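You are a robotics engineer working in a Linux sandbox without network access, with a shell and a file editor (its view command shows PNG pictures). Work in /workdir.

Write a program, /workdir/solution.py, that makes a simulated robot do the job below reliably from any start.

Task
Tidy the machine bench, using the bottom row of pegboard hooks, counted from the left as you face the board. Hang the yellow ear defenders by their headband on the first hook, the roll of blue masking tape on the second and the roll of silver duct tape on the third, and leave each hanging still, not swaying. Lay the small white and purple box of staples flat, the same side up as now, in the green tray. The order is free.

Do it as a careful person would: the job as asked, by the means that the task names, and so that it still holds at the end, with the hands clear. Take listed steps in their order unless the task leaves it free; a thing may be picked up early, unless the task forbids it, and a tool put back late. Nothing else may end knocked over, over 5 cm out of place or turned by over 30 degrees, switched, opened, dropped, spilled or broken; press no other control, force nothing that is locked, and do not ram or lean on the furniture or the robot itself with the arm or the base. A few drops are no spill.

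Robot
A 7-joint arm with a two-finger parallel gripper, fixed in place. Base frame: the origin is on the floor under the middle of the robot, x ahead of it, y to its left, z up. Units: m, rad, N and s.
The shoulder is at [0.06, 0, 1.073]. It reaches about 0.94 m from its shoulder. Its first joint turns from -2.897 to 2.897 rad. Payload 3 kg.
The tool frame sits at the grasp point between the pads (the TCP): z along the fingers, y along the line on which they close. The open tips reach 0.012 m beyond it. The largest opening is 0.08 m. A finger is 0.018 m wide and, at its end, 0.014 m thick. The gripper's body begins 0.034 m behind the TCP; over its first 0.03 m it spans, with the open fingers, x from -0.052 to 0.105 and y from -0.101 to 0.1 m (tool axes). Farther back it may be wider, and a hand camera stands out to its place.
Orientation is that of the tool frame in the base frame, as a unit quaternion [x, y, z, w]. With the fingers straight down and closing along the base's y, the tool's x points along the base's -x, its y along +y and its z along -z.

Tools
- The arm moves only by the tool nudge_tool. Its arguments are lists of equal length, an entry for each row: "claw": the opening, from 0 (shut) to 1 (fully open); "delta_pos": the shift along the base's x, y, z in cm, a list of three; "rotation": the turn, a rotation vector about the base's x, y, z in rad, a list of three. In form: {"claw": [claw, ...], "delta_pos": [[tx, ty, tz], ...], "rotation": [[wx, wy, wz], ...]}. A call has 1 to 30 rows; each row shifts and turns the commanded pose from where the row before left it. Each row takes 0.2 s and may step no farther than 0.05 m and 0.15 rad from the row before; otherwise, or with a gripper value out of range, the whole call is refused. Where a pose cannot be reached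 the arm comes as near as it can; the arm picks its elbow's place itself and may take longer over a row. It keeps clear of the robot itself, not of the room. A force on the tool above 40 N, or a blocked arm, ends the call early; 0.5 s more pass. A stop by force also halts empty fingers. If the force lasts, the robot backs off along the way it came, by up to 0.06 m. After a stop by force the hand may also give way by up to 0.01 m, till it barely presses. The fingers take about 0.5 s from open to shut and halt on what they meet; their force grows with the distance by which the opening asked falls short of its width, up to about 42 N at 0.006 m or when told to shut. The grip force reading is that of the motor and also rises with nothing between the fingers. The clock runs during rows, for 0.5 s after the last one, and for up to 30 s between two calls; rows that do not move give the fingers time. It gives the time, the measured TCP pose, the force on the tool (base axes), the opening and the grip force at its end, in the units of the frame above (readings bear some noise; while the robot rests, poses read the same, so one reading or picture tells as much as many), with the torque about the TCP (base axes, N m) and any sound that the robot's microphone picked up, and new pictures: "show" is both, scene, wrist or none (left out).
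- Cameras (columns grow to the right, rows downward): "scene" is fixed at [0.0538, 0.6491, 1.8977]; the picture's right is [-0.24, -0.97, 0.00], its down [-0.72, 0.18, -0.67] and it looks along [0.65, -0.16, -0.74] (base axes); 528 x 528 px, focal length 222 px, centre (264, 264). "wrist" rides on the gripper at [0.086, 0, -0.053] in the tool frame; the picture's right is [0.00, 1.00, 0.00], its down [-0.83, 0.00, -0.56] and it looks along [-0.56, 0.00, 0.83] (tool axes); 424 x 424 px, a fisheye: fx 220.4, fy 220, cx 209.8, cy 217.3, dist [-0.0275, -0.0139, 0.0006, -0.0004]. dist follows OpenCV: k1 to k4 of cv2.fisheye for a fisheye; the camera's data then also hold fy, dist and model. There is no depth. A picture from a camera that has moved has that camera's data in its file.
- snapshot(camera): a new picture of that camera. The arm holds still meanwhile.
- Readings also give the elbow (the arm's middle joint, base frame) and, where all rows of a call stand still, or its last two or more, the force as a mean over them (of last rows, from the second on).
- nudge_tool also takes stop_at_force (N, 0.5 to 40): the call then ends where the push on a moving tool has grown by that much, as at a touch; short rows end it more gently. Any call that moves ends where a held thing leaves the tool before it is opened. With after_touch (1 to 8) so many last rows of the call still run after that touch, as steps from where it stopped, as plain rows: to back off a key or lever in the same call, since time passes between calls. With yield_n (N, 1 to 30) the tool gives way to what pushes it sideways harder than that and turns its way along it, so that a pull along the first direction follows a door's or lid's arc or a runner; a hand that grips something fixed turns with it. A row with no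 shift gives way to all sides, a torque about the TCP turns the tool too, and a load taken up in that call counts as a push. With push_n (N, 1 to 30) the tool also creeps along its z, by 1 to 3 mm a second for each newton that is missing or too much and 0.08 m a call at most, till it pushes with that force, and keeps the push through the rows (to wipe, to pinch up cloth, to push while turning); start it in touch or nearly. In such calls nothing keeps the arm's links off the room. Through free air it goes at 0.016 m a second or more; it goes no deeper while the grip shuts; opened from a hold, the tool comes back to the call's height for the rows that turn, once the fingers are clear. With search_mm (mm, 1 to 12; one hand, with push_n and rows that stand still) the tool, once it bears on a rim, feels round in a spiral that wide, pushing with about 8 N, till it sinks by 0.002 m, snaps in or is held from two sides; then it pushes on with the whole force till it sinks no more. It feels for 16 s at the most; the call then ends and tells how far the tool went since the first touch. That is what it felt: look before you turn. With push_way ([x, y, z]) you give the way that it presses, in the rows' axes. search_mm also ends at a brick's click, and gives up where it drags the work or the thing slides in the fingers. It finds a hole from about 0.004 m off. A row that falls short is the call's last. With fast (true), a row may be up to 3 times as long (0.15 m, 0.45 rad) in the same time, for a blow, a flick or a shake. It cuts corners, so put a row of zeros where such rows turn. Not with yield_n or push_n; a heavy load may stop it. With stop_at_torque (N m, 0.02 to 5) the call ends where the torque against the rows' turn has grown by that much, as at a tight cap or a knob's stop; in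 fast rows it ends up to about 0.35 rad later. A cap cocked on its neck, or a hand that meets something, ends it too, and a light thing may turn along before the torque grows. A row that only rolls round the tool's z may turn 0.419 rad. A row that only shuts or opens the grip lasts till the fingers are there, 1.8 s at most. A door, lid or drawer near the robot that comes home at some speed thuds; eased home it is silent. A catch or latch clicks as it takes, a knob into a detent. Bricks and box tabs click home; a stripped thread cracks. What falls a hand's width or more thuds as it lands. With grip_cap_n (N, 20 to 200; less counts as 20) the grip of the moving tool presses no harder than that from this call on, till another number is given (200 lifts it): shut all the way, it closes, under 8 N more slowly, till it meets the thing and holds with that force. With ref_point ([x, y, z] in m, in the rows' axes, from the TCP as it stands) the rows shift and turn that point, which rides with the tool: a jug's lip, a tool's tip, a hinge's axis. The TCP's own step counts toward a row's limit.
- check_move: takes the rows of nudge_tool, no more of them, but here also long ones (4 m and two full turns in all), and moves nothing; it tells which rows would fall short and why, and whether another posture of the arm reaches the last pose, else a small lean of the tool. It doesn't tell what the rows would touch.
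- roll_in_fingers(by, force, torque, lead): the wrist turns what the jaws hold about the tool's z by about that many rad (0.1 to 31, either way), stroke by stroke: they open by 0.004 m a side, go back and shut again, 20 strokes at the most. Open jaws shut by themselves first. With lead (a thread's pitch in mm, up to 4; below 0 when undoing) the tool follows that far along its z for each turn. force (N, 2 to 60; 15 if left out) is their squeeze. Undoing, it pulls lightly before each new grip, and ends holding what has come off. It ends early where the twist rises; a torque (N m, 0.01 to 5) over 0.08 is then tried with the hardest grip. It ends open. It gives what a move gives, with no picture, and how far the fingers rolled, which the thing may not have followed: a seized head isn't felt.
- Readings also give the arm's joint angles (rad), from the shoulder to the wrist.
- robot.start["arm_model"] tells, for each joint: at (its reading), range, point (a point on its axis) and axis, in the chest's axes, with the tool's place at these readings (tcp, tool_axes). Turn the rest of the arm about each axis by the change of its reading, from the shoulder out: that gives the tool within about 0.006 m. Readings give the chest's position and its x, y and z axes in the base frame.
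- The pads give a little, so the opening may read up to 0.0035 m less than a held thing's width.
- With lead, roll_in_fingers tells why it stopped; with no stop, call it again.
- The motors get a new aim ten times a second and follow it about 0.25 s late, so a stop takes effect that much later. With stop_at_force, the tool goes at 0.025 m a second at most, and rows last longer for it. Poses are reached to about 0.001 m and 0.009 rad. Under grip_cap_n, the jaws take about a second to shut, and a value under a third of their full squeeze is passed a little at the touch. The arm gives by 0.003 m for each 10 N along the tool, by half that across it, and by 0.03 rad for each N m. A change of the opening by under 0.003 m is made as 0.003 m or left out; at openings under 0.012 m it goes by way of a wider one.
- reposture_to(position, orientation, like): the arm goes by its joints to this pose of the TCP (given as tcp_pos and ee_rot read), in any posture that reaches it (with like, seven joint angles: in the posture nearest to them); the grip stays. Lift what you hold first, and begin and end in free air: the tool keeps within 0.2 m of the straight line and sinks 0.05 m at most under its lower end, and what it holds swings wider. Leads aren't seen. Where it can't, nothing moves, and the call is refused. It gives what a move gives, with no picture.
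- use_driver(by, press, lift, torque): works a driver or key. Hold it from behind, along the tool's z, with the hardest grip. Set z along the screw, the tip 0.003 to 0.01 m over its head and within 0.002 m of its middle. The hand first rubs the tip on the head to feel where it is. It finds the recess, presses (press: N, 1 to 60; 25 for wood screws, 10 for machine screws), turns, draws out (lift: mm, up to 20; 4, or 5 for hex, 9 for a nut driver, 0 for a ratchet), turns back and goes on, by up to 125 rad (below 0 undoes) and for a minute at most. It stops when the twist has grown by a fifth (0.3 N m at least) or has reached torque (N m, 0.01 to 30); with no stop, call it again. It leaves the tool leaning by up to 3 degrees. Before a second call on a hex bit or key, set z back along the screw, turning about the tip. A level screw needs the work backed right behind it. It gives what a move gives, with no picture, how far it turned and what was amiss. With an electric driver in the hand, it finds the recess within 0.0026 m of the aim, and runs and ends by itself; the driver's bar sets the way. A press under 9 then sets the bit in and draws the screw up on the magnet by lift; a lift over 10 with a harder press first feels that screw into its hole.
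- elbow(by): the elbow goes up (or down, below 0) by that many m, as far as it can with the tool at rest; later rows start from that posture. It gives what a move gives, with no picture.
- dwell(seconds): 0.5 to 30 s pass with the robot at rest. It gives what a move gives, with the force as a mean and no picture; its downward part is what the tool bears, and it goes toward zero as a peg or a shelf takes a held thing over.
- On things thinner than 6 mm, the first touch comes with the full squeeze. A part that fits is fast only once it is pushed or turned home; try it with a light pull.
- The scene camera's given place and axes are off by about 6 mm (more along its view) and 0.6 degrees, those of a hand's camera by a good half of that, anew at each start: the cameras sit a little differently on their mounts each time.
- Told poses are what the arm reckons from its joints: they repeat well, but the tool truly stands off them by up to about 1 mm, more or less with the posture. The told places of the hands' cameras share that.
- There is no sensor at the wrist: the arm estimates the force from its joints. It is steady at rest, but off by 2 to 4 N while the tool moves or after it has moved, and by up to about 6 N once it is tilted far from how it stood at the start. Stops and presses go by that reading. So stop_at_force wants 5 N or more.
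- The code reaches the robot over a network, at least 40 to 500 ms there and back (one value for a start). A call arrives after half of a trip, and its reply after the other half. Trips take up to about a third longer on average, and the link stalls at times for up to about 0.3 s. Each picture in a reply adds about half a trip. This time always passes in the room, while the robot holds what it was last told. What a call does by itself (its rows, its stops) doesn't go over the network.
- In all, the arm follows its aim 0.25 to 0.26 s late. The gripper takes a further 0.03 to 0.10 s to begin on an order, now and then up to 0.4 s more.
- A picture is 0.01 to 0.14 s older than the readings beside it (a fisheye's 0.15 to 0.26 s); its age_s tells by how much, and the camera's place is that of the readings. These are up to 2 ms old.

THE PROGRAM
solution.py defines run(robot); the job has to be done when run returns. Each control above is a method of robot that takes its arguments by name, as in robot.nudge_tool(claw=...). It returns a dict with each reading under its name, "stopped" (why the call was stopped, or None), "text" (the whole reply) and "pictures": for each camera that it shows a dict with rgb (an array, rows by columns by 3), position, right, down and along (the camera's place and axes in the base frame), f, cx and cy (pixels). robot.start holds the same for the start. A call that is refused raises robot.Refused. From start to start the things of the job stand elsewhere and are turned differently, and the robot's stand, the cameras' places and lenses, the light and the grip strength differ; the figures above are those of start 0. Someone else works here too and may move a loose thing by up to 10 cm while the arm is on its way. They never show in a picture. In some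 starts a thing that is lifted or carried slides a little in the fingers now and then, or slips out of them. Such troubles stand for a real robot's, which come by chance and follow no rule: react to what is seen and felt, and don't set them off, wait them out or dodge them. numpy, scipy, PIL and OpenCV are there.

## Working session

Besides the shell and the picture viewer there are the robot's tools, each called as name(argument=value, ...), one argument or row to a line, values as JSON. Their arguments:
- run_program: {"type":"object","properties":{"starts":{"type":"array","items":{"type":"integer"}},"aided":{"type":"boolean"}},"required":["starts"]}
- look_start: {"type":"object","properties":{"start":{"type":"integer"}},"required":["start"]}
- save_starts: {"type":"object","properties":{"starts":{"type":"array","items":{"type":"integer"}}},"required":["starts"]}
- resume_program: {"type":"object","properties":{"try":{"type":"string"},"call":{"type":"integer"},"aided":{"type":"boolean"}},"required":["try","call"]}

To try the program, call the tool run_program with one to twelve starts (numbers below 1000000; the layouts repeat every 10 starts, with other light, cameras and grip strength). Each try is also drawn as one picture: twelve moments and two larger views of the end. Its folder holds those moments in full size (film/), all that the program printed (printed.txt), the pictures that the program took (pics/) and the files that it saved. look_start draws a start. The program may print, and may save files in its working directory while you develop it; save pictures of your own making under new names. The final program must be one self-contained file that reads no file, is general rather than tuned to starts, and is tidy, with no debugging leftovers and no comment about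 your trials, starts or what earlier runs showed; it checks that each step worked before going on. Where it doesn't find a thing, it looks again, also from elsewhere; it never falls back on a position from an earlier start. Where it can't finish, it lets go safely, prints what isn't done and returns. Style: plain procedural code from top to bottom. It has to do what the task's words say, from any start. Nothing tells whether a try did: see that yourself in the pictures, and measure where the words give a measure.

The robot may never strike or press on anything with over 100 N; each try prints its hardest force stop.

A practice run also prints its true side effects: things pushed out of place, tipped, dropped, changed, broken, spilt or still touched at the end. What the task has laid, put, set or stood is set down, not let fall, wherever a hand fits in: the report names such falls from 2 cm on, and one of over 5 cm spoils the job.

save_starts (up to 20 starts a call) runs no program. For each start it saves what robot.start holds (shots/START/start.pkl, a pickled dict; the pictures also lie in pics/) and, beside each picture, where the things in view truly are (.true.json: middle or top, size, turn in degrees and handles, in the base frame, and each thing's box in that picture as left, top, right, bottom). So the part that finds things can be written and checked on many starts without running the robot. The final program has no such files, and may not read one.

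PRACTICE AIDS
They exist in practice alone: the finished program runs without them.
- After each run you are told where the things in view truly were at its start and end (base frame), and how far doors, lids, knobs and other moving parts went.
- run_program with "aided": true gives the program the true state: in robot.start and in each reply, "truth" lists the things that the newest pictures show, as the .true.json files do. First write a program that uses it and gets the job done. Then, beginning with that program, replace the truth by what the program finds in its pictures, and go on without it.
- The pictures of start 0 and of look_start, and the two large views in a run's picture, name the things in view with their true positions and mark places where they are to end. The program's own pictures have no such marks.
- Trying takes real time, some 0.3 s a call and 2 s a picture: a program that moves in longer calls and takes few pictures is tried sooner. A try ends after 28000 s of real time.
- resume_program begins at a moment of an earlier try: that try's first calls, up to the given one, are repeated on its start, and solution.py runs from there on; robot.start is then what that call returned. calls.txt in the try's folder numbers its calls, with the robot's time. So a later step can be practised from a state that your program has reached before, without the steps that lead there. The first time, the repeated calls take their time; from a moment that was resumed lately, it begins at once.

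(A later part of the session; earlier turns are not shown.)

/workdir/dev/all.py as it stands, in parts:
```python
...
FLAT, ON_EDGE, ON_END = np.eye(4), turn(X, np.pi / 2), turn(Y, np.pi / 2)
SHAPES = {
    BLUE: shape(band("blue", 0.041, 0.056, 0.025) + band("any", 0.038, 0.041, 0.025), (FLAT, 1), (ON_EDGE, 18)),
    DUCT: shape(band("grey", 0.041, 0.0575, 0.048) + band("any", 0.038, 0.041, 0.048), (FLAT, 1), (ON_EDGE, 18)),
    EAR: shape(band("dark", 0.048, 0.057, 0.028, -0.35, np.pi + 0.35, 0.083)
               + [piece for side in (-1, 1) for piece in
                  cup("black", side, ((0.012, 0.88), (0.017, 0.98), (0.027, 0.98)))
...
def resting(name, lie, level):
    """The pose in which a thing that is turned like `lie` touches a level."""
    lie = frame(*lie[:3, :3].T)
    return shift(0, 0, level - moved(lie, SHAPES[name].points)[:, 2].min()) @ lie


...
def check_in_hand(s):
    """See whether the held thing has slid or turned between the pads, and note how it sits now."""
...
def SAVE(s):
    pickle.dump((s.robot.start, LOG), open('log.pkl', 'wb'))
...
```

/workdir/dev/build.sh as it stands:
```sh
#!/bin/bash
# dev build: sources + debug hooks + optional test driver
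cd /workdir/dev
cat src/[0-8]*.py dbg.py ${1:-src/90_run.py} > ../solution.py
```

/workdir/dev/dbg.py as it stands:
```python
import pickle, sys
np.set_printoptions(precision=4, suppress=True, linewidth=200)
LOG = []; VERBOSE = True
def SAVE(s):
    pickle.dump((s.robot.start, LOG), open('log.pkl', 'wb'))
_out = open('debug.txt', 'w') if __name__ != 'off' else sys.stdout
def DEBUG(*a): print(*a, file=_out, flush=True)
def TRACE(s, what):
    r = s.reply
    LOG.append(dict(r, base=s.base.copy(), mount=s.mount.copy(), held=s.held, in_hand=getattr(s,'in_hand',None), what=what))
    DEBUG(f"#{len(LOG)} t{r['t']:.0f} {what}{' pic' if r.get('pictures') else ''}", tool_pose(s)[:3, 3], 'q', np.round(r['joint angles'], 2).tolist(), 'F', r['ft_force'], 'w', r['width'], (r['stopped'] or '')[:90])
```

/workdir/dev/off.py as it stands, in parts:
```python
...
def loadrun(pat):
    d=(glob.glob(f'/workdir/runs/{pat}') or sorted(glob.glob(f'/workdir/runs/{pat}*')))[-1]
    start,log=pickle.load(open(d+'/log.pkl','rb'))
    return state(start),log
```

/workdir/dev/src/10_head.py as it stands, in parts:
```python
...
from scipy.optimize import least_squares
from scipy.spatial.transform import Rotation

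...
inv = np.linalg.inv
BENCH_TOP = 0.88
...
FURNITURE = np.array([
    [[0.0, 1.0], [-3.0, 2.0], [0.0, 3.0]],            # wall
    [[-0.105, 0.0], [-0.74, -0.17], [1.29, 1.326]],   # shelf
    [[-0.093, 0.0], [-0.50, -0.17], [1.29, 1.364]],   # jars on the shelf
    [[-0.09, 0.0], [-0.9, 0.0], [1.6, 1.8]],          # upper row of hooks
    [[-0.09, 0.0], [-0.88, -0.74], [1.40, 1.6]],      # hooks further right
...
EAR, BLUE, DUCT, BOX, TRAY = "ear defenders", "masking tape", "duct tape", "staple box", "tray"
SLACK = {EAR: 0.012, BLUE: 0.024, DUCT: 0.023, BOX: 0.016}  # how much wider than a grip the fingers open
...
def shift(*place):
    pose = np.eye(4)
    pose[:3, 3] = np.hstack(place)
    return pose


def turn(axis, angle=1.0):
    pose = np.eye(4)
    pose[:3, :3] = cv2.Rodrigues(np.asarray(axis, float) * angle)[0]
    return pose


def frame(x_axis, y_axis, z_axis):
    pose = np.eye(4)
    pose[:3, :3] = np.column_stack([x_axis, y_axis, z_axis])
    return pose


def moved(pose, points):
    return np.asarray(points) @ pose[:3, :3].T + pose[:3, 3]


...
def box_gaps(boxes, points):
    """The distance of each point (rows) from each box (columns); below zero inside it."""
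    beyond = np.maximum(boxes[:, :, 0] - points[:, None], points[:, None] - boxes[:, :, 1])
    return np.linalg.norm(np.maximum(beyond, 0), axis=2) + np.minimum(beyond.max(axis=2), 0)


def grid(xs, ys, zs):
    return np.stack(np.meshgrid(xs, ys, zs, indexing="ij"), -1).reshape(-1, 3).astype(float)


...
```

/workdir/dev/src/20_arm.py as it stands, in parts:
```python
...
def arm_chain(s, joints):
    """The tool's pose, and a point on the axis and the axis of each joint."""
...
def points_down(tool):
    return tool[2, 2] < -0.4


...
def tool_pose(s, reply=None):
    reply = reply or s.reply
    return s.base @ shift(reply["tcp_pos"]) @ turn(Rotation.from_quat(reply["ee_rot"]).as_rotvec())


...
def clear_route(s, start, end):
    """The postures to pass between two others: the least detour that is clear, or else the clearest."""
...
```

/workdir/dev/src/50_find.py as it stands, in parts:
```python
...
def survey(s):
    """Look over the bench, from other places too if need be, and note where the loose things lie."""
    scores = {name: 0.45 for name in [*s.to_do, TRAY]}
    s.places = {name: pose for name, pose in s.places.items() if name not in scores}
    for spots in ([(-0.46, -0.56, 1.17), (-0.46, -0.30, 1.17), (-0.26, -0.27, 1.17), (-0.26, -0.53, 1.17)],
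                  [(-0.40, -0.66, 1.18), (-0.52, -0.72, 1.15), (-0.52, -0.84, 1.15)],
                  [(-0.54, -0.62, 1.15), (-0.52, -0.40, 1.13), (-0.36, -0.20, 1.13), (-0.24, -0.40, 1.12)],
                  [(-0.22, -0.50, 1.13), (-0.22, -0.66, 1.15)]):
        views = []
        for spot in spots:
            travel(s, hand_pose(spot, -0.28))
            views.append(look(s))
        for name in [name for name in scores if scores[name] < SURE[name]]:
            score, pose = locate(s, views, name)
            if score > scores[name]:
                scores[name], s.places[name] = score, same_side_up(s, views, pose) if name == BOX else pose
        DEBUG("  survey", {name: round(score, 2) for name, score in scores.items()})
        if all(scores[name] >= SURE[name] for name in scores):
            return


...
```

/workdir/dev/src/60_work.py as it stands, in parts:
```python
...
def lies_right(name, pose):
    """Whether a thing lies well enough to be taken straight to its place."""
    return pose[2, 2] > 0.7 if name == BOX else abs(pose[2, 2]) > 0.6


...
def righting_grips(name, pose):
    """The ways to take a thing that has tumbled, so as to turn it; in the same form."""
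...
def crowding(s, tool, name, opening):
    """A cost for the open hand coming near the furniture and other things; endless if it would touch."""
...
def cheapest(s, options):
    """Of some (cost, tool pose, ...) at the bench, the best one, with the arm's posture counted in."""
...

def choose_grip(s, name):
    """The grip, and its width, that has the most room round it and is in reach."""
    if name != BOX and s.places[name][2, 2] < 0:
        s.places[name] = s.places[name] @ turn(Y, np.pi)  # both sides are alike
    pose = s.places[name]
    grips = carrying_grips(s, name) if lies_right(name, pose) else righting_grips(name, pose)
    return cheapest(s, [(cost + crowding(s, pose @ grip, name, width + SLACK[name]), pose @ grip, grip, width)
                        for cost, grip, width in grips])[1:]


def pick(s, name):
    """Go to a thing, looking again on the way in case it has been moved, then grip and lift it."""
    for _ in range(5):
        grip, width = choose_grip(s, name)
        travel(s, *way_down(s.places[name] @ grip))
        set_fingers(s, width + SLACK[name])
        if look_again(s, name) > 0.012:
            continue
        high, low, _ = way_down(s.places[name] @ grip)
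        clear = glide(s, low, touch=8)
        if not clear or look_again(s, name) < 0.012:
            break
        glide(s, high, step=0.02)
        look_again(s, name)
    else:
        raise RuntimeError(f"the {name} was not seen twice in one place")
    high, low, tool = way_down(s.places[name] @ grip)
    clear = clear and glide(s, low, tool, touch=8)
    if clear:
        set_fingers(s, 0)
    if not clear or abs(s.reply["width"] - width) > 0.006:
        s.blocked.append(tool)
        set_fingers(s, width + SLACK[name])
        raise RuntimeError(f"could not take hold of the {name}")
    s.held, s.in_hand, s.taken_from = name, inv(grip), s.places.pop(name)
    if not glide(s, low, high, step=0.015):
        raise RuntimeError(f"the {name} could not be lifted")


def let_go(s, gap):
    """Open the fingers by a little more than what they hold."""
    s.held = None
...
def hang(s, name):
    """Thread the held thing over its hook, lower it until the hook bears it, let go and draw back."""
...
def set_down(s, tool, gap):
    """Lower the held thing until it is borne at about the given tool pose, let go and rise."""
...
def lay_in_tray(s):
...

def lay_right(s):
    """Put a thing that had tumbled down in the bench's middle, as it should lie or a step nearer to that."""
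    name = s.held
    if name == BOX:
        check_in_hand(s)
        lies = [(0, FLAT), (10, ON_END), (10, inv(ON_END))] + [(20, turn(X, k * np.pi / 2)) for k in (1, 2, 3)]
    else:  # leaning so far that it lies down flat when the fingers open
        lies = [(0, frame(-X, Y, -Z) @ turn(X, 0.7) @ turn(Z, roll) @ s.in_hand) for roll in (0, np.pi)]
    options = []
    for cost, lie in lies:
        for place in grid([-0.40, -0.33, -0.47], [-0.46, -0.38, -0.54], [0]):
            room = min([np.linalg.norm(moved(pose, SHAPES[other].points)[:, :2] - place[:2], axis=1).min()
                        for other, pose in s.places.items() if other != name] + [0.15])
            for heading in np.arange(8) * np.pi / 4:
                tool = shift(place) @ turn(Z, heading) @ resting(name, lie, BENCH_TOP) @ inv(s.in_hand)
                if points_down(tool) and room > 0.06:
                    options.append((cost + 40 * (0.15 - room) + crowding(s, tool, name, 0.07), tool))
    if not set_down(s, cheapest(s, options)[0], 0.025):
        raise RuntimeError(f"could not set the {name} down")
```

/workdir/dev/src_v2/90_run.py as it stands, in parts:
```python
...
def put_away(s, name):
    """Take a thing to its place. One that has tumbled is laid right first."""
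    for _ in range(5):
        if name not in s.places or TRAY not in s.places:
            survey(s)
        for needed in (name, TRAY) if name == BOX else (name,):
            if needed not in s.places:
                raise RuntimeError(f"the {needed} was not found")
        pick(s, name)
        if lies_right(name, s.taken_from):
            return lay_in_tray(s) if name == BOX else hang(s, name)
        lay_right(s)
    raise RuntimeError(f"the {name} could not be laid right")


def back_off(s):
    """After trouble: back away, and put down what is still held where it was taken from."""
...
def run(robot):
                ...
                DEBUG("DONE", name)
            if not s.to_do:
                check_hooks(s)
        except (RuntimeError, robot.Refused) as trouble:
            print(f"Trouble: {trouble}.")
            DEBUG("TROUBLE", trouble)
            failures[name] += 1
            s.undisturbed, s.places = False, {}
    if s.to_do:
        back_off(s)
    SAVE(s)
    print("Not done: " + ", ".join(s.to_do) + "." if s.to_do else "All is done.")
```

```bash
cd /workdir/dev; python - <<'EOF'
p='src/60_work.py'; t=open(p).read()
a=t.index('def choose_grip'); b=t.index('def pick(')
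t=t[:a]+'''def choose_grip(s, name):
    """The grip that has the most room and is in reach, its width, and whether it serves for the whole way."""
    if name != BOX and s.places[name][2, 2] < 0:
        s.places[name] = s.places[name] @ turn(Y, np.pi)  # both sides are alike
    pose = s.places[name]
    if lies_right(name, pose):  # tipped further, the hand can at least fetch a thing from a tight spot
        grips = [(15 + tip if tip else cost, grip @ turn(Y, tip), width, not tip)
                 for cost, grip, width in carrying_grips(s, name) for tip in (0, 0.35, 0.65)]
    else:
        grips = [(*grip, False) for grip in righting_grips(name, pose)]
    return cheapest(s, [(cost + crowding(s, pose @ grip, name, width + SLACK[name]), pose @ grip, grip, width, final)
                        for cost, grip, width, final in grips])[1:]


'''+t[b:]
t=t.replace('''    """Go to a thing, looking again on the way in case it has been moved, then grip and lift it."""
    for _ in range(5):
        grip, width = choose_grip(s, name)''','''    """Go to a thing, looking again on the way in case it has been moved, then grip and lift it.

    Tells whether it is held so that it can go straight to its place.
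    """
    for _ in range(5):
        grip, width, final = choose_grip(s, name)''')
t=t.replace('''        raise RuntimeError(f"the {name} could not be lifted")


def let_go''','''        raise RuntimeError(f"the {name} could not be lifted")
    return final


def let_go''')
a=t.index('def lay_right')
t=t[:a]+'''def room_round(s, name, pose):
    """How far a thing in this pose would lie from the furniture and the other things, seen from above."""
    outline = moved(pose, SHAPES[name].points[::7])
    gaps = [cdist(outline[:, :2], moved(place, SHAPES[other].points[::5])[:, :2]).min()
            for other, place in s.places.items() if other != name]
    return min([box_gaps(FURNITURE, outline * [1, 1, 0] + BENCH_TOP * Z).min(), *gaps])


def lay_better(s):
    """Put the held thing down in the bench's middle, as it should lie or a step nearer to that."""
    name = s.held
    check_in_hand(s)
    if name == BOX:
        lies = [(0, FLAT), (10, ON_END), (10, inv(ON_END))] + [(20, turn(X, k * np.pi / 2)) for k in (1, 2, 3)]
    elif lies_right(name, s.taken_from):
        lies = [(0, SHAPES[name].lies[0][0])]
    else:  # leaning so far that it lies down flat when the fingers open
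        lies = [(0, frame(-X, Y, -Z) @ turn(X, 0.7) @ turn(Z, roll) @ s.in_hand) for roll in (0, np.pi)]
    options = []
    for cost, lie in lies:
        for x, y, heading in grid([-0.26, -0.33, -0.40, -0.47], [-0.36, -0.43, -0.50, -0.57], np.arange(8) * np.pi / 4):
            pose = shift(x, y, 0) @ turn(Z, heading) @ resting(name, lie, BENCH_TOP)
            tool, room = pose @ inv(s.in_hand), min(0.1, room_round(s, name, pose))
            if points_down(tool) and room > 0.015:
                options.append((cost + 40 * (0.1 - room) + crowding(s, tool, name, 0.07), tool))
    if not set_down(s, cheapest(s, options)[0], 0.025):
        raise RuntimeError(f"could not set the {name} down")


'''
open(p,'w').write(t)
p='src/10_head.py'; t=open(p).read()
t=t.replace("from scipy.spatial.transform","from scipy.spatial.distance import cdist\nfrom scipy.spatial.transform")
open(p,'w').write(t)
p='src/90_run.py'; t=open(p).read()
t=t.replace('''One that has tumbled is laid right first."""''','''One that has tumbled or lies in a tight spot is laid better first."""''')
t=t.replace('''        pick(s, name)
        if lies_right(name, s.taken_from):
            return lay_in_tray(s) if name == BOX else hang(s, name)
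        lay_right(s)
    raise RuntimeError(f"the {name} could not be laid right")''','''        if pick(s, name):
            return lay_in_tray(s) if name == BOX else hang(s, name)
        lay_better(s)
    raise RuntimeError(f"the {name} could not be laid ready")''')
t=t.replace('''    if s.to_do:
        back_off(s)
    SAVE(s)''','''    for _ in range(3 if s.to_do else 0):
        try:
            back_off(s)
            break
        except (RuntimeError, robot.Refused) as trouble:
            print(f"Trouble: {trouble}.")
    SAVE(s)''')
open(p,'w').write(t)
EOF
cat > t32.py <<'EOF'
# re-plan all the repostures/travels of some runs with the present route planner
from tr import *
import off
for run in sys.argv[1:]:
    s,log=loadrun(run); s.base=log[-1]['base']; s.mount=log[-1]['mount']
    print(run)
    prev=None
    for i,l in enumerate(log):
        if l['what'].startswith('reposture') and i>6:
            s.reply=log[i-1]; s.held=l['held']; s.in_hand=l['in_hand']
            if log[i-1]['what'].startswith('reposture'): s.reply=log[i-2]
            end=np.array(l['joint angles']); t0=time.time()
            off.DEBUG=lambda *a: print(i+1,s.held,tool_pose(s)[:3,3].round(2),'->',tool_pose(s,l)[:3,3].round(2),*a,end=' ')
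            try: r=clear_route(s,np.array(s.reply['joint angles']),end); print([arm_chain(s,q)[0][:3,3].round(2) for q in r],round(time.time()-t0,1))
            except RuntimeError as e: print(e)
EOF
python t32.py 015_start19 015_start18 | sed 's/array//g' | grep -v "route 0 gap 0.0[0-9][0-9] \[\] 0.0"
```

```text
015_start19
9 None [-0.3  -0.39  1.47] -> [-0.27 -0.31  1.47]   route 0 gap 0.107 [] 0.0
17 None [-0.46 -0.56  1.17] -> [-0.46 -0.3   1.17]   route 0 gap 0.111 [] 0.0
19 None [-0.46 -0.3   1.17] -> [-0.26 -0.27  1.17]   route 0 gap 0.01 [] 0.0
21 None [-0.26 -0.27  1.17] -> [-0.26 -0.53  1.17]   route 1 gap 0.011 [([-0.29, -0.4 ,  1.17])] 0.0
23 None [-0.26 -0.53  1.17] -> [-0.22 -0.62  1.08]   route 1 gap 0.005 [([-0.29, -0.55,  1.13])] 0.1
33 ear defenders [-0.29 -0.55  1.29] -> [-0.18 -0.12  1.42]   route 3 gap 0.005 [([-0.36, -0.52,  1.29]), ([-0.3 , -0.45,  1.37]), ([-0.31, -0.26,  1.43])] 0.8
44 None [-0.22 -0.11  1.4 ] -> [-0.52 -0.53  1.07]   route 0 gap 0.01 [] 0.0
54 duct tape [-0.38 -0.5   1.29] -> [-0.17 -0.5   1.5 ]   route 1 gap 0.001 [([-0.27, -0.5 ,  1.37])] 0.1
74 masking tape [-0.37 -0.37  1.28] -> [-0.16 -0.28  1.5 ]   route 1 gap 0.005 [([-0.26, -0.39,  1.41])] 0.1
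85 None [-0.22 -0.28  1.47] -> [-0.3  -0.24  1.05]   route 1 gap 0.005 [([-0.26, -0.32,  1.24])] 0.1
104 None [-0.46 -0.56  1.17] -> [-0.46 -0.3   1.17]   route 0 gap 0.11 [] 0.0
108 None [-0.26 -0.27  1.17] -> [-0.26 -0.53  1.17]   route 1 gap 0.011 [([-0.29, -0.4 ,  1.17])] 0.0
129 None [-0.46 -0.56  1.17] -> [-0.46 -0.3   1.17]   route 0 gap 0.11 [] 0.0
133 None [-0.26 -0.27  1.17] -> [-0.26 -0.53  1.17]   route 1 gap 0.011 [([-0.29, -0.4 ,  1.17])] 0.0
155 None [-0.49 -0.82  1.1 ] -> [-0.48 -0.84  1.4 ]   route 1 gap 0.005 [([-0.47, -0.75,  1.24])] 0.0
156 None [-0.49 -0.82  1.1 ] -> [-0.3  -0.32  1.47]   route 1 gap 0.005 [([-0.48, -0.73,  1.11])] 0.1
015_start18
9 None [-0.3  -0.38  1.47] -> [-0.27 -0.3   1.47]   route 0 gap 0.108 [] 0.0
13 None [-0.2  -0.22  1.47] -> [-0.2  -0.47  1.47]   route 1 gap 0.01 [([-0.23, -0.31,  1.4 ])] 0.1
17 None [-0.46 -0.56  1.17] -> [-0.46 -0.3   1.17]   route 0 gap 0.11 [] 0.0
21 None [-0.26 -0.27  1.17] -> [-0.26 -0.53  1.17]   route 1 gap 0.01 [([-0.29, -0.4 ,  1.17])] 0.0
34 None [-0.46 -0.56  1.17] -> [-0.46 -0.3   1.17]   route 0 gap 0.111 [] 0.0
38 None [-0.26 -0.27  1.17] -> [-0.26 -0.53  1.17]   route 1 gap 0.012 [([-0.29, -0.4 ,  1.17])] 0.0
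50 ear defenders [-0.27 -0.46  1.36] -> [-0.24 -0.16  1.47]   route 1 gap 0.028 [([-0.28, -0.34,  1.44])] 0.1
51 ear defenders [-0.27 -0.46  1.36] -> [-0.18 -0.12  1.43]   route 2 gap 0.005 [([-0.31, -0.46,  1.36]), ([-0.24, -0.19,  1.43])] 0.2
71 duct tape [-0.37 -0.49  1.29] -> [-0.17 -0.61  1.5 ]   route 1 gap 0.005 [([-0.27, -0.46,  1.42])] 0.1
91 masking tape [-0.37 -0.39  1.28] -> [-0.16 -0.28  1.5 ]   route 1 gap 0.005 [([-0.26, -0.42,  1.42])] 0.1
102 None [-0.22 -0.28  1.46] -> [-0.18 -0.27  1.32]   route 1 gap 0.005 [([-0.25, -0.3 ,  1.41])] 0.1
103 None [-0.22 -0.28  1.46] -> [-0.26 -0.14  1.05]   route 1 gap 0.005 [([-0.23, -0.29,  1.28])] 0.1
110 None [-0.26 -0.14  1.05] -> [-0.31 -0.27  1.07]   route 0 gap 0.0 [] 0.0
123 None [-0.46 -0.56  1.17] -> [-0.46 -0.3   1.17]   route 0 gap 0.11 [] 0.0
127 None [-0.26 -0.27  1.17] -> [-0.26 -0.53  1.17]   route 1 gap 0.011 [([-0.29, -0.4 ,  1.17])] 0.0
141 None [-0.46 -0.56  1.17] -> [-0.46 -0.3   1.17]   route 0 gap 0.11 [] 0.0
145 None [-0.26 -0.27  1.17] -> [-0.26 -0.53  1.17]   route 1 gap 0.011 [([-0.29, -0.4 ,  1.17])] 0.0
148 None [-0.26 -0.53  1.17] -> [-0.26 -0.23  1.05]   route 1 gap 0.005 [([-0.29, -0.38,  1.13])] 0.0
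159 None [-0.46 -0.56  1.17] -> [-0.46 -0.3   1.17]   route 0 gap 0.111 [] 0.0
163 None [-0.26 -0.27  1.17] -> [-0.26 -0.53  1.17]   route 1 gap 0.011 [([-0.29, -0.4 ,  1.17])] 0.0
166 None [-0.26 -0.53  1.17] -> [-0.26 -0.22  1.05]   route 1 gap 0.005 [([-0.29, -0.38,  1.13])] 0.0
177 None [-0.46 -0.56  1.17] -> [-0.46 -0.3   1.17]   route 0 gap 0.11 [] 0.0
181 None [-0.26 -0.27  1.17] -> [-0.26 -0.53  1.17]   route 1 gap 0.012 [([-0.29, -0.4 ,  1.17])] 0.0
183 None [-0.26 -0.53  1.17] -> [-0.26 -0.24  1.05]   route 1 gap 0.005 [([-0.29, -0.39,  1.13])] 0.0
194 None [-0.46 -0.56  1.17] -> [-0.46 -0.3   1.17]   route 0 gap 0.111 [] 0.0
198 None [-0.26 -0.27  1.17] -> [-0.26 -0.53  1.17]   route 1 gap 0.012 [([-0.29, -0.4 ,  1.17])] 0.0
200 None [-0.26 -0.53  1.17] -> [-0.26 -0.39  1.15]   route 0 gap 0.01 [] 0.0
201 None [-0.26 -0.53  1.17] -> [-0.26 -0.23  1.05]   route 1 gap 0.005 [([-0.29, -0.38,  1.13])] 0.0
222 None [-0.51 -0.8   1.1 ] -> [-0.3  -0.32  1.47]   route 1 gap -0.005 [([-0.5 , -0.71,  1.12])] 0.9
```

```bash
cd /workdir/dev; sed -i 's/(-0.26, -0.27, 1.17), (-0.26, -0.53, 1.17)/(-0.275, -0.27, 1.17), (-0.275, -0.53, 1.17)/' src/50_find.py; ./build.sh; python -c "import ast;ast.parse(open('/workdir/solution.py').read())"
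```

```text
(no output)
```

run_program(
  starts=[17,19,22,25,27,28],
  aided=true,
)

```text
start 17: the program ran to its end; ended at 789 s after 327 calls; force stops 4, the hardest at 40 N; side effects: none; picture: runs/016_start17/film.png
truly, at the start (base frame, m): ear defenders middle [0.578, 0.308, 0.921], turned 46.0 degrees; bottom left pegboard hook top [0.36, 0.81, 1.503], turned -45.0 degrees; masking tape middle [0.177, 0.268, 0.892], turned -67.0 degrees; bottom second pegboard hook top [0.551, 0.642, 1.502], turned -45.0 degrees; duct tape middle [0.291, 0.117, 0.904], turned -171.0 degrees; bottom third pegboard hook top [0.701, 0.468, 1.503], turned -45.0 degrees; staple box middle [0.253, 0.569, 0.892], turned -57.0 degrees; offcuts tray inside top [0.573, -0.021, 0.928], turned 135.0 degrees; borer switch middle [0.704, -0.032, 1.236], turned to -24.0 degrees (shut -24.0, open 24.0); borer feed lever middle [0.756, -0.097, 1.324], turned to -0.0 degrees (shut 0.0, open 60.0); borer quill middle [0.746, 0.011, 1.114], slid to -0.0 (shut 0.0, open 0.05); borer spindle middle [0.746, 0.011, 1.018], turned to 0.0 degrees (shut 0.0, open 360.0); offcuts tray middle [0.573, -0.021, 0.96], turned 135.0 degrees
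truly, at the end (base frame, m): ear defenders middle [0.357, 0.809, 1.418], turned -42.0 degrees; bottom left pegboard hook top [0.36, 0.81, 1.503], turned -45.0 degrees; masking tape middle [0.55, 0.642, 1.465], turned -34.0 degrees; bottom second pegboard hook top [0.551, 0.642, 1.502], turned -45.0 degrees; duct tape middle [0.703, 0.47, 1.466], turned 136.0 degrees; bottom third pegboard hook top [0.701, 0.468, 1.503], turned -45.0 degrees; putty jar middle [0.509, 0.649, 1.335], turned -51.0 degrees; putty jar middle [0.566, 0.592, 1.335], turned -49.0 degrees; putty jar middle [0.449, 0.708, 1.335], turned -46.0 degrees; putty jar middle [0.624, 0.535, 1.335], turned -44.0 degrees; masking tape middle [0.647, 0.558, 1.669], turned 124.0 degrees; masking tape middle [0.379, 0.829, 1.668], turned 125.0 degrees
truly, parts that move: borer switch turns from -24 (shut) to 24 (open) degrees: -24 at the start, -24 to -24 on the way, -24 at the end; borer feed lever turns from 0 (shut) to 60 (open) degrees: -0 at the start, -0 to -0 on the way, -0 at the end; borer quill slides from 0 (shut) to 50 (open) mm: -0 at the start, -0 to -0 on the way, -0 at the end; borer spindle turns from 0 (shut) to 360 (open) degrees: 0 at the start, 0 to 0 on the way, 0 at the end; nailer contact tip slides from 0 (shut) to 6 (open) mm: -0 at the start, -0 to -0 on the way, -0 at the end; nailer trigger slides from 0 (shut) to 8 (open) mm: -0 at the start, -0 to -0 on the way, -0 at the end
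Trouble: the ear defenders slipped out of the fingers.
Trouble: the ear defenders slipped out of the fingers.
Trouble: the duct tape slipped out of the fingers.
Trouble: the duct tape slipped out of the fingers.
Trouble: the duct tape slipped out of the fingers.
Trouble: the staple box slipped out of the fingers.
Trouble: the arm was stopped on its way: stopped in row 24: the force on the tool passed its limit at 40 N (the readings are from after the stop); the commanded pose is now the measured one.
Trouble: the arm was stopped on its way: stopped in row 22: the force on the tool passed its limit at 40 N (the readings are from after the stop); the commanded pose is now the measured one.
Trouble: the duct tape slipped out of the fingers.
Trouble: the staple box slipped out of the fingers.
Trouble: the arm was stopped on its way: stopped in row 23: the force on the tool passed its limit at 40 N (the readings are from after the stop); the commanded pose is now the measured one.
All is done.

start 19: the program ran to its end; ended at 272 s after 113 calls; force stops 0; side effects: none; picture: runs/016_start19/film.png
truly, at the start (base frame, m): ear defenders middle [0.681, -0.077, 0.921], turned -67.0 degrees; bottom left pegboard hook top [0.827, 0.418, 1.503], turned -90.0 degrees; masking tape middle [0.327, 0.128, 0.892], turned 122.0 degrees; bottom second pegboard hook top [0.843, 0.164, 1.502], turned -90.0 degrees; duct tape middle [0.315, -0.058, 0.904], turned -31.0 degrees; bottom third pegboard hook top [0.827, -0.064, 1.503], turned -90.0 degrees; staple box middle [0.577, 0.28, 0.892], turned -86.0 degrees; offcuts tray inside top [0.39, -0.32, 0.928], turned 90.0 degrees; putty jar middle [0.819, 0.037, 1.335], turned -89.0 degrees; putty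 jar middle [0.819, 0.118, 1.335], turned -94.0 degrees; putty jar middle [0.818, 0.199, 1.335], turned -96.0 degrees; putty jar middle [0.818, 0.284, 1.335], turned -91.0 degrees
truly, at the end (base frame, m): ear defenders middle [0.82, 0.423, 1.418], turned -94.0 degrees; bottom left pegboard hook top [0.827, 0.418, 1.503], turned -90.0 degrees; masking tape middle [0.845, 0.164, 1.465], turned -99.0 degrees; bottom second pegboard hook top [0.843, 0.164, 1.502], turned -90.0 degrees; duct tape middle [0.83, -0.064, 1.465], turned 85.0 degrees; bottom third pegboard hook top [0.827, -0.064, 1.503], turned -90.0 degrees; staple box middle [0.413, -0.338, 0.94], turned -180.0 degrees; offcuts tray inside top [0.39, -0.32, 0.928], turned 90.0 degrees; putty jar middle [0.818, 0.199, 1.335], turned -96.0 degrees; putty jar middle [0.819, 0.118, 1.335], turned -94.0 degrees; putty jar middle [0.818, 0.284, 1.335], turned -91.0 degrees; putty jar middle [0.819, 0.037, 1.335], turned -89.0 degrees; masking tape middle [0.853, 0.037, 1.669], turned 79.0 degrees; masking tape middle [0.854, 0.418, 1.668], turned 80.0 degrees
truly, parts that move: borer switch turns from -24 (shut) to 24 (open) degrees: -24 at the start, -24 to -24 on the way, -24 at the end; borer quill slides from 0 (shut) to 50 (open) mm: -0 at the start, -0 to -0 on the way, -0 at the end; borer spindle turns from 0 (shut) to 360 (open) degrees: 0 at the start, 0 to 0 on the way, 0 at the end; nailer contact tip slides from 0 (shut) to 6 (open) mm: -0 at the start, -0 to -0 on the way, -0 at the end; nailer trigger slides from 0 (shut) to 8 (open) mm: -0 at the start, -0 to -0 on the way, -0 at the end; borer feed lever turns from 0 (shut) to 60 (open) degrees: -0 at the start, -0 to -0 on the way, -0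 at the end
All is done.

start 22: the program ran to its end; ended at 792 s after 267 calls; force stops 0; side effects: none; picture: runs/016_start22/film.png
truly, at the start (base frame, m): ear defenders middle [0.516, 0.332, 0.921], turned 45.0 degrees; bottom left pegboard hook top [0.324, 0.845, 1.503], turned -45.0 degrees; masking tape middle [0.233, 0.378, 0.892], turned 72.0 degrees; bottom second pegboard hook top [0.516, 0.677, 1.502], turned -45.0 degrees; duct tape middle [0.301, 0.12, 0.904], turned -157.0 degrees; bottom third pegboard hook top [0.665, 0.504, 1.503], turned -45.0 degrees; staple box middle [0.378, 0.277, 0.892], turned -13.0 degrees; offcuts tray inside top [0.537, 0.014, 0.928], turned 135.0 degrees; borer feed lever middle [0.721, -0.062, 1.324], turned to -0.0 degrees (shut 0.0, open 60.0); borer quill middle [0.711, 0.046, 1.114], slid to -0.0 (shut 0.0, open 0.05); borer spindle middle [0.711, 0.046, 1.018], turned to 0.0 degrees (shut 0.0, open 360.0); offcuts tray middle [0.537, 0.014, 0.96], turned 135.0 degrees
truly, at the end (base frame, m): ear defenders middle [0.316, 0.844, 1.418], turned -49.0 degrees; bottom left pegboard hook top [0.324, 0.845, 1.503], turned -45.0 degrees; masking tape middle [0.516, 0.678, 1.465], turned 144.0 degrees; bottom second pegboard hook top [0.516, 0.677, 1.502], turned -45.0 degrees; duct tape middle [0.314, 0.125, 0.904], turned -150.0 degrees; bottom third pegboard hook top [0.665, 0.504, 1.503], turned -45.0 degrees; staple box middle [0.525, 0.028, 0.94], turned 62.0 degrees; offcuts tray inside top [0.537, 0.014, 0.928], turned 135.0 degrees; offcuts tray middle [0.537, 0.014, 0.96], turned 135.0 degrees; borer quill middle [0.711, 0.046, 1.114], slid to -0.0 (shut 0.0, open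 0.05); borer spindle middle [0.711, 0.046, 1.018], turned to 0.0 degrees (shut 0.0, open 360.0)
truly, parts that move: borer feed lever turns from 0 (shut) to 60 (open) degrees: -0 at the start, -0 to -0 on the way, -0 at the end; borer quill slides from 0 (shut) to 50 (open) mm: -0 at the start, -0 to -0 on the way, -0 at the end; borer spindle turns from 0 (shut) to 360 (open) degrees: 0 at the start, 0 to 0 on the way, 0 at the end; borer switch turns from -24 (shut) to 24 (open) degrees: -24 at the start, -24 to -24 on the way, -24 at the end; nailer contact tip slides from 0 (shut) to 6 (open) mm: -0 at the start, -0 to -0 on the way, -0 at the end; nailer trigger slides from 0 (shut) to 8 (open) mm: -0 at the start, -0 to -0 on the way, -0 at the end
Trouble: there is no clear way for the arm.
Trouble: there is no clear way for the arm.
Trouble: there is no clear way for the arm.
Trouble: there is no clear way for the arm.
Trouble: there is no clear way for the arm.
Trouble: there is no clear way for the arm.
Trouble: there is no clear way for the arm.
Trouble: there is no clear way for the arm.
Not done: duct tape.

start 25: the program ran to its end; ended at 598 s after 222 calls; force stops 3, the hardest at 40 N; side effects: none; picture: runs/016_start25/film.png
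truly, at the start (base frame, m): ear defenders middle [0.613, 0.433, 0.921], turned -12.0 degrees; bottom left pegboard hook top [0.36, 0.81, 1.503], turned -45.0 degrees; masking tape middle [0.205, 0.288, 0.892], turned -9.0 degrees; bottom second pegboard hook top [0.551, 0.642, 1.502], turned -45.0 degrees; duct tape middle [0.371, 0.199, 0.904], turned 39.0 degrees; bottom third pegboard hook top [0.701, 0.468, 1.503], turned -45.0 degrees; staple box middle [0.375, 0.445, 0.892], turned -37.0 degrees; offcuts tray inside top [0.573, -0.021, 0.928], turned 135.0 degrees; borer switch middle [0.704, -0.032, 1.236], turned to -24.0 degrees (shut -24.0, open 24.0); borer feed lever middle [0.756, -0.097, 1.324], turned to -0.0 degrees (shut 0.0, open 60.0); borer quill middle [0.746, 0.011, 1.114], slid to -0.0 (shut 0.0, open 0.05); borer spindle middle [0.746, 0.011, 1.018], turned to 0.0 degrees (shut 0.0, open 360.0); offcuts tray middle [0.573, -0.021, 0.96], turned 135.0 degrees
truly, at the end (base frame, m): ear defenders middle [0.357, 0.811, 1.418], turned -38.0 degrees; bottom left pegboard hook top [0.36, 0.81, 1.503], turned -45.0 degrees; masking tape middle [0.551, 0.641, 1.464], turned 131.0 degrees; bottom second pegboard hook top [0.551, 0.642, 1.502], turned -45.0 degrees; duct tape middle [0.703, 0.471, 1.466], turned -46.0 degrees; bottom third pegboard hook top [0.701, 0.468, 1.503], turned -45.0 degrees; staple box middle [0.448, 0.281, 0.892], turned -71.0 degrees; offcuts tray inside top [0.573, -0.021, 0.928], turned 135.0 degrees; putty jar middle [0.624, 0.535, 1.335], turned -44.0 degrees; putty jar middle [0.566, 0.592, 1.335], turned -49.0 degrees; offcuts tray middle [0.573, -0.021, 0.96], turned 135.0 degrees; borer quill middle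 [0.746, 0.011, 1.114], slid to -0.0 (shut 0.0, open 0.05); putty jar middle [0.509, 0.649, 1.335], turned -51.0 degrees; borer spindle middle [0.746, 0.011, 1.018], turned to 0.0 degrees (shut 0.0, open 360.0); light rail moulding middle [0.41, 0.608, 0.905], turned 135.0 degrees; cabinet bottom offcut middle [0.41, 0.608, 0.889], turned 135.0 degrees
truly, parts that move: borer switch turns from -24 (shut) to 24 (open) degrees: -24 at the start, -24 to -24 on the way, -24 at the end; borer feed lever turns from 0 (shut) to 60 (open) degrees: -0 at the start, -0 to -0 on the way, -0 at the end; borer quill slides from 0 (shut) to 50 (open) mm: -0 at the start, -0 to -0 on the way, -0 at the end; borer spindle turns from 0 (shut) to 360 (open) degrees: 0 at the start, 0 to 0 on the way, 0 at the end; nailer contact tip slides from 0 (shut) to 6 (open) mm: -0 at the start, -0 to -0 on the way, -0 at the end; nailer trigger slides from 0 (shut) to 8 (open) mm: -0 at the start, -0 to -0 on the way, -0 at the end
Trouble: the staple box slipped out of the fingers.
Trouble: the staple box slipped out of the fingers.
Trouble: the staple box slipped out of the fingers.
Trouble: the arm was stopped on its way: stopped in row 24: the force on the tool passed its limit at 40 N (the readings are from after the stop); the commanded pose is now the measured one.
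Trouble: the arm was stopped on its way: stopped in row 2: the force on the tool passed its limit at 40 N (the readings are from after the stop); the commanded pose is now the measured one.
Trouble: the arm was stopped on its way: stopped in row 24: the force on the tool passed its limit at 40 N (the readings are from after the stop); the commanded pose is now the measured one.
Trouble: the staple box slipped out of the fingers.
Trouble: the staple box slipped out of the fingers.
Not done: staple box.

start 27: the program ran to its end; ended at 799 s after 282 calls; force stops 8, the hardest at 40 N; side effects: none; picture: runs/016_start27/film.png
truly, at the start (base frame, m): ear defenders middle [0.578, 0.308, 0.921], turned 46.0 degrees; bottom left pegboard hook top [0.36, 0.81, 1.503], turned -45.0 degrees; masking tape middle [0.177, 0.268, 0.892], turned -67.0 degrees; bottom second pegboard hook top [0.551, 0.642, 1.502], turned -45.0 degrees; duct tape middle [0.291, 0.117, 0.904], turned -171.0 degrees; bottom third pegboard hook top [0.701, 0.468, 1.503], turned -45.0 degrees; staple box middle [0.253, 0.569, 0.892], turned -57.0 degrees; offcuts tray inside top [0.573, -0.021, 0.928], turned 135.0 degrees; borer switch middle [0.704, -0.032, 1.236], turned to -24.0 degrees (shut -24.0, open 24.0); borer feed lever middle [0.756, -0.097, 1.324], turned to -0.0 degrees (shut 0.0, open 60.0); borer quill middle [0.746, 0.011, 1.114], slid to -0.0 (shut 0.0, open 0.05); borer spindle middle [0.746, 0.011, 1.018], turned to 0.0 degrees (shut 0.0, open 360.0); offcuts tray middle [0.573, -0.021, 0.96], turned 135.0 degrees
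truly, at the end (base frame, m): ear defenders middle [0.353, 0.804, 1.418], turned -37.0 degrees; bottom left pegboard hook top [0.36, 0.81, 1.503], turned -45.0 degrees; masking tape middle [0.552, 0.642, 1.465], turned -38.0 degrees; bottom second pegboard hook top [0.551, 0.642, 1.502], turned -45.0 degrees; duct tape middle [0.704, 0.471, 1.465], turned 133.0 degrees; bottom third pegboard hook top [0.701, 0.468, 1.503], turned -45.0 degrees; staple box middle [0.238, 0.585, 0.892], turned -56.0 degrees; offcuts tray inside top [0.573, -0.021, 0.928], turned 135.0 degrees; light rail moulding middle [0.41, 0.608, 0.905], turned 135.0 degrees; nailer trigger middle [0.118, 0.45, 0.91], slid to -0.0 (shut 0.0, open 0.008); cabinet bottom offcut middle [0.41, 0.608, 0.889], turned 135.0 degrees; brad nailer middle [0.095, 0.47, 0.91], turned 45.0 degrees; nailer contact tip middle [0.083, 0.321, 0.91], slid to -0.0 (shut 0.0, open 0.006); putty jar middle [0.449, 0.708, 1.335], turned -46.0 degrees; putty jar middle [0.509, 0.649, 1.335], turned -51.0 degrees; putty jar middle [0.566, 0.592, 1.335], turned -49.0 degrees
truly, parts that move: borer switch turns from -24 (shut) to 24 (open) degrees: -24 at the start, -24 to -24 on the way, -24 at the end; borer feed lever turns from 0 (shut) to 60 (open) degrees: -0 at the start, -0 to -0 on the way, -0 at the end; borer quill slides from 0 (shut) to 50 (open) mm: -0 at the start, -0 to -0 on the way, -0 at the end; borer spindle turns from 0 (shut) to 360 (open) degrees: 0 at the start, 0 to 0 on the way, 0 at the end; nailer contact tip slides from 0 (shut) to 6 (open) mm: -0 at the start, -0 to -0 on the way, -0 at the end; nailer trigger slides from 0 (shut) to 8 (open) mm: -0 at the start, -0 to -0 on the way, -0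 at the end
Trouble: the arm was stopped on its way: stopped in row 23: the force on the tool passed its limit at 40 N (the readings are from after the stop); the commanded pose is now the measured one.
Trouble: the arm was stopped on its way: stopped in row 24: the force on the tool passed its limit at 40 N (the readings are from after the stop); the commanded pose is now the measured one.
Trouble: the arm was stopped on its way: stopped in row 24: the force on the tool passed its limit at 40 N (the readings are from after the stop); the commanded pose is now the measured one.
Trouble: the arm was stopped on its way: stopped in row 23: the force on the tool passed its limit at 40 N (the readings are from after the stop); the commanded pose is now the measured one.
Trouble: the arm was stopped on its way: stopped in row 24: the force on the tool passed its limit at 40 N (the readings are from after the stop); the commanded pose is now the measured one.
Trouble: the arm was stopped on its way: stopped in row 24: the force on the tool passed its limit at 40 N (the readings are from after the stop); the commanded pose is now the measured one.
Trouble: the arm was stopped on its way: stopped in row 24: the force on the tool passed its limit at 40 N (the readings are from after the stop); the commanded pose is now the measured one.
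Trouble: the arm was stopped on its way: stopped in row 23: the force on the tool passed its limit at 40 N (the readings are from after the stop); the commanded pose is now the measured one.
Not done: staple box.

start 28: the program ran to its end; ended at 399 s after 170 calls; force stops 0; side effects: none; picture: runs/016_start28/film.png
truly, at the start (base frame, m): ear defenders middle [0.618, 0.322, 0.921], turned 126.0 degrees; bottom left pegboard hook top [0.36, 0.81, 1.503], turned -45.0 degrees; masking tape middle [0.25, 0.345, 0.892], turned 31.0 degrees; bottom second pegboard hook top [0.551, 0.642, 1.502], turned -45.0 degrees; duct tape middle [0.364, 0.221, 0.904], turned 148.0 degrees; bottom third pegboard hook top [0.701, 0.468, 1.503], turned -45.0 degrees; staple box middle [0.287, 0.601, 0.892], turned -29.0 degrees; offcuts tray inside top [0.573, -0.021, 0.928], turned 135.0 degrees; borer switch middle [0.704, -0.032, 1.236], turned to -24.0 degrees (shut -24.0, open 24.0); borer feed lever middle [0.756, -0.097, 1.324], turned to -0.0 degrees (shut 0.0, open 60.0); borer quill middle [0.746, 0.011, 1.114], slid to -0.0 (shut 0.0, open 0.05); borer spindle middle [0.746, 0.011, 1.018], turned to 0.0 degrees (shut 0.0, open 360.0); offcuts tray middle [0.573, -0.021, 0.96], turned 135.0 degrees
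truly, at the end (base frame, m): ear defenders middle [0.353, 0.803, 1.419], turned -46.0 degrees; bottom left pegboard hook top [0.36, 0.81, 1.503], turned -45.0 degrees; masking tape middle [0.552, 0.643, 1.464], turned 135.0 degrees; bottom second pegboard hook top [0.551, 0.642, 1.502], turned -45.0 degrees; duct tape middle [0.704, 0.471, 1.466], turned 124.0 degrees; bottom third pegboard hook top [0.701, 0.468, 1.503], turned -45.0 degrees; putty jar middle [0.509, 0.649, 1.335], turned -51.0 degrees; putty jar middle [0.566, 0.592, 1.335], turned -49.0 degrees; putty jar middle [0.449, 0.708, 1.335], turned -46.0 degrees; putty jar middle [0.624, 0.535, 1.335], turned -44.0 degrees; masking tape middle [0.647, 0.558, 1.669], turned 124.0 degrees; masking tape middle [0.379, 0.829, 1.668], turned 125.0 degrees
truly, parts that move: borer switch turns from -24 (shut) to 24 (open) degrees: -24 at the start, -24 to -24 on the way, -24 at the end; borer feed lever turns from 0 (shut) to 60 (open) degrees: -0 at the start, -0 to -0 on the way, -0 at the end; borer quill slides from 0 (shut) to 50 (open) mm: -0 at the start, -0 to -0 on the way, -0 at the end; borer spindle turns from 0 (shut) to 360 (open) degrees: 0 at the start, 0 to 0 on the way, 0 at the end; nailer contact tip slides from 0 (shut) to 6 (open) mm: -0 at the start, -0 to -0 on the way, -0 at the end; nailer trigger slides from 0 (shut) to 8 (open) mm: -0 at the start, -0 to -0 on the way, -0 at the end
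Trouble: the ear defenders slipped out of the fingers.
Trouble: the masking tape slipped out of the fingers.
Trouble: the staple box slipped out of the fingers.
All is done.
```

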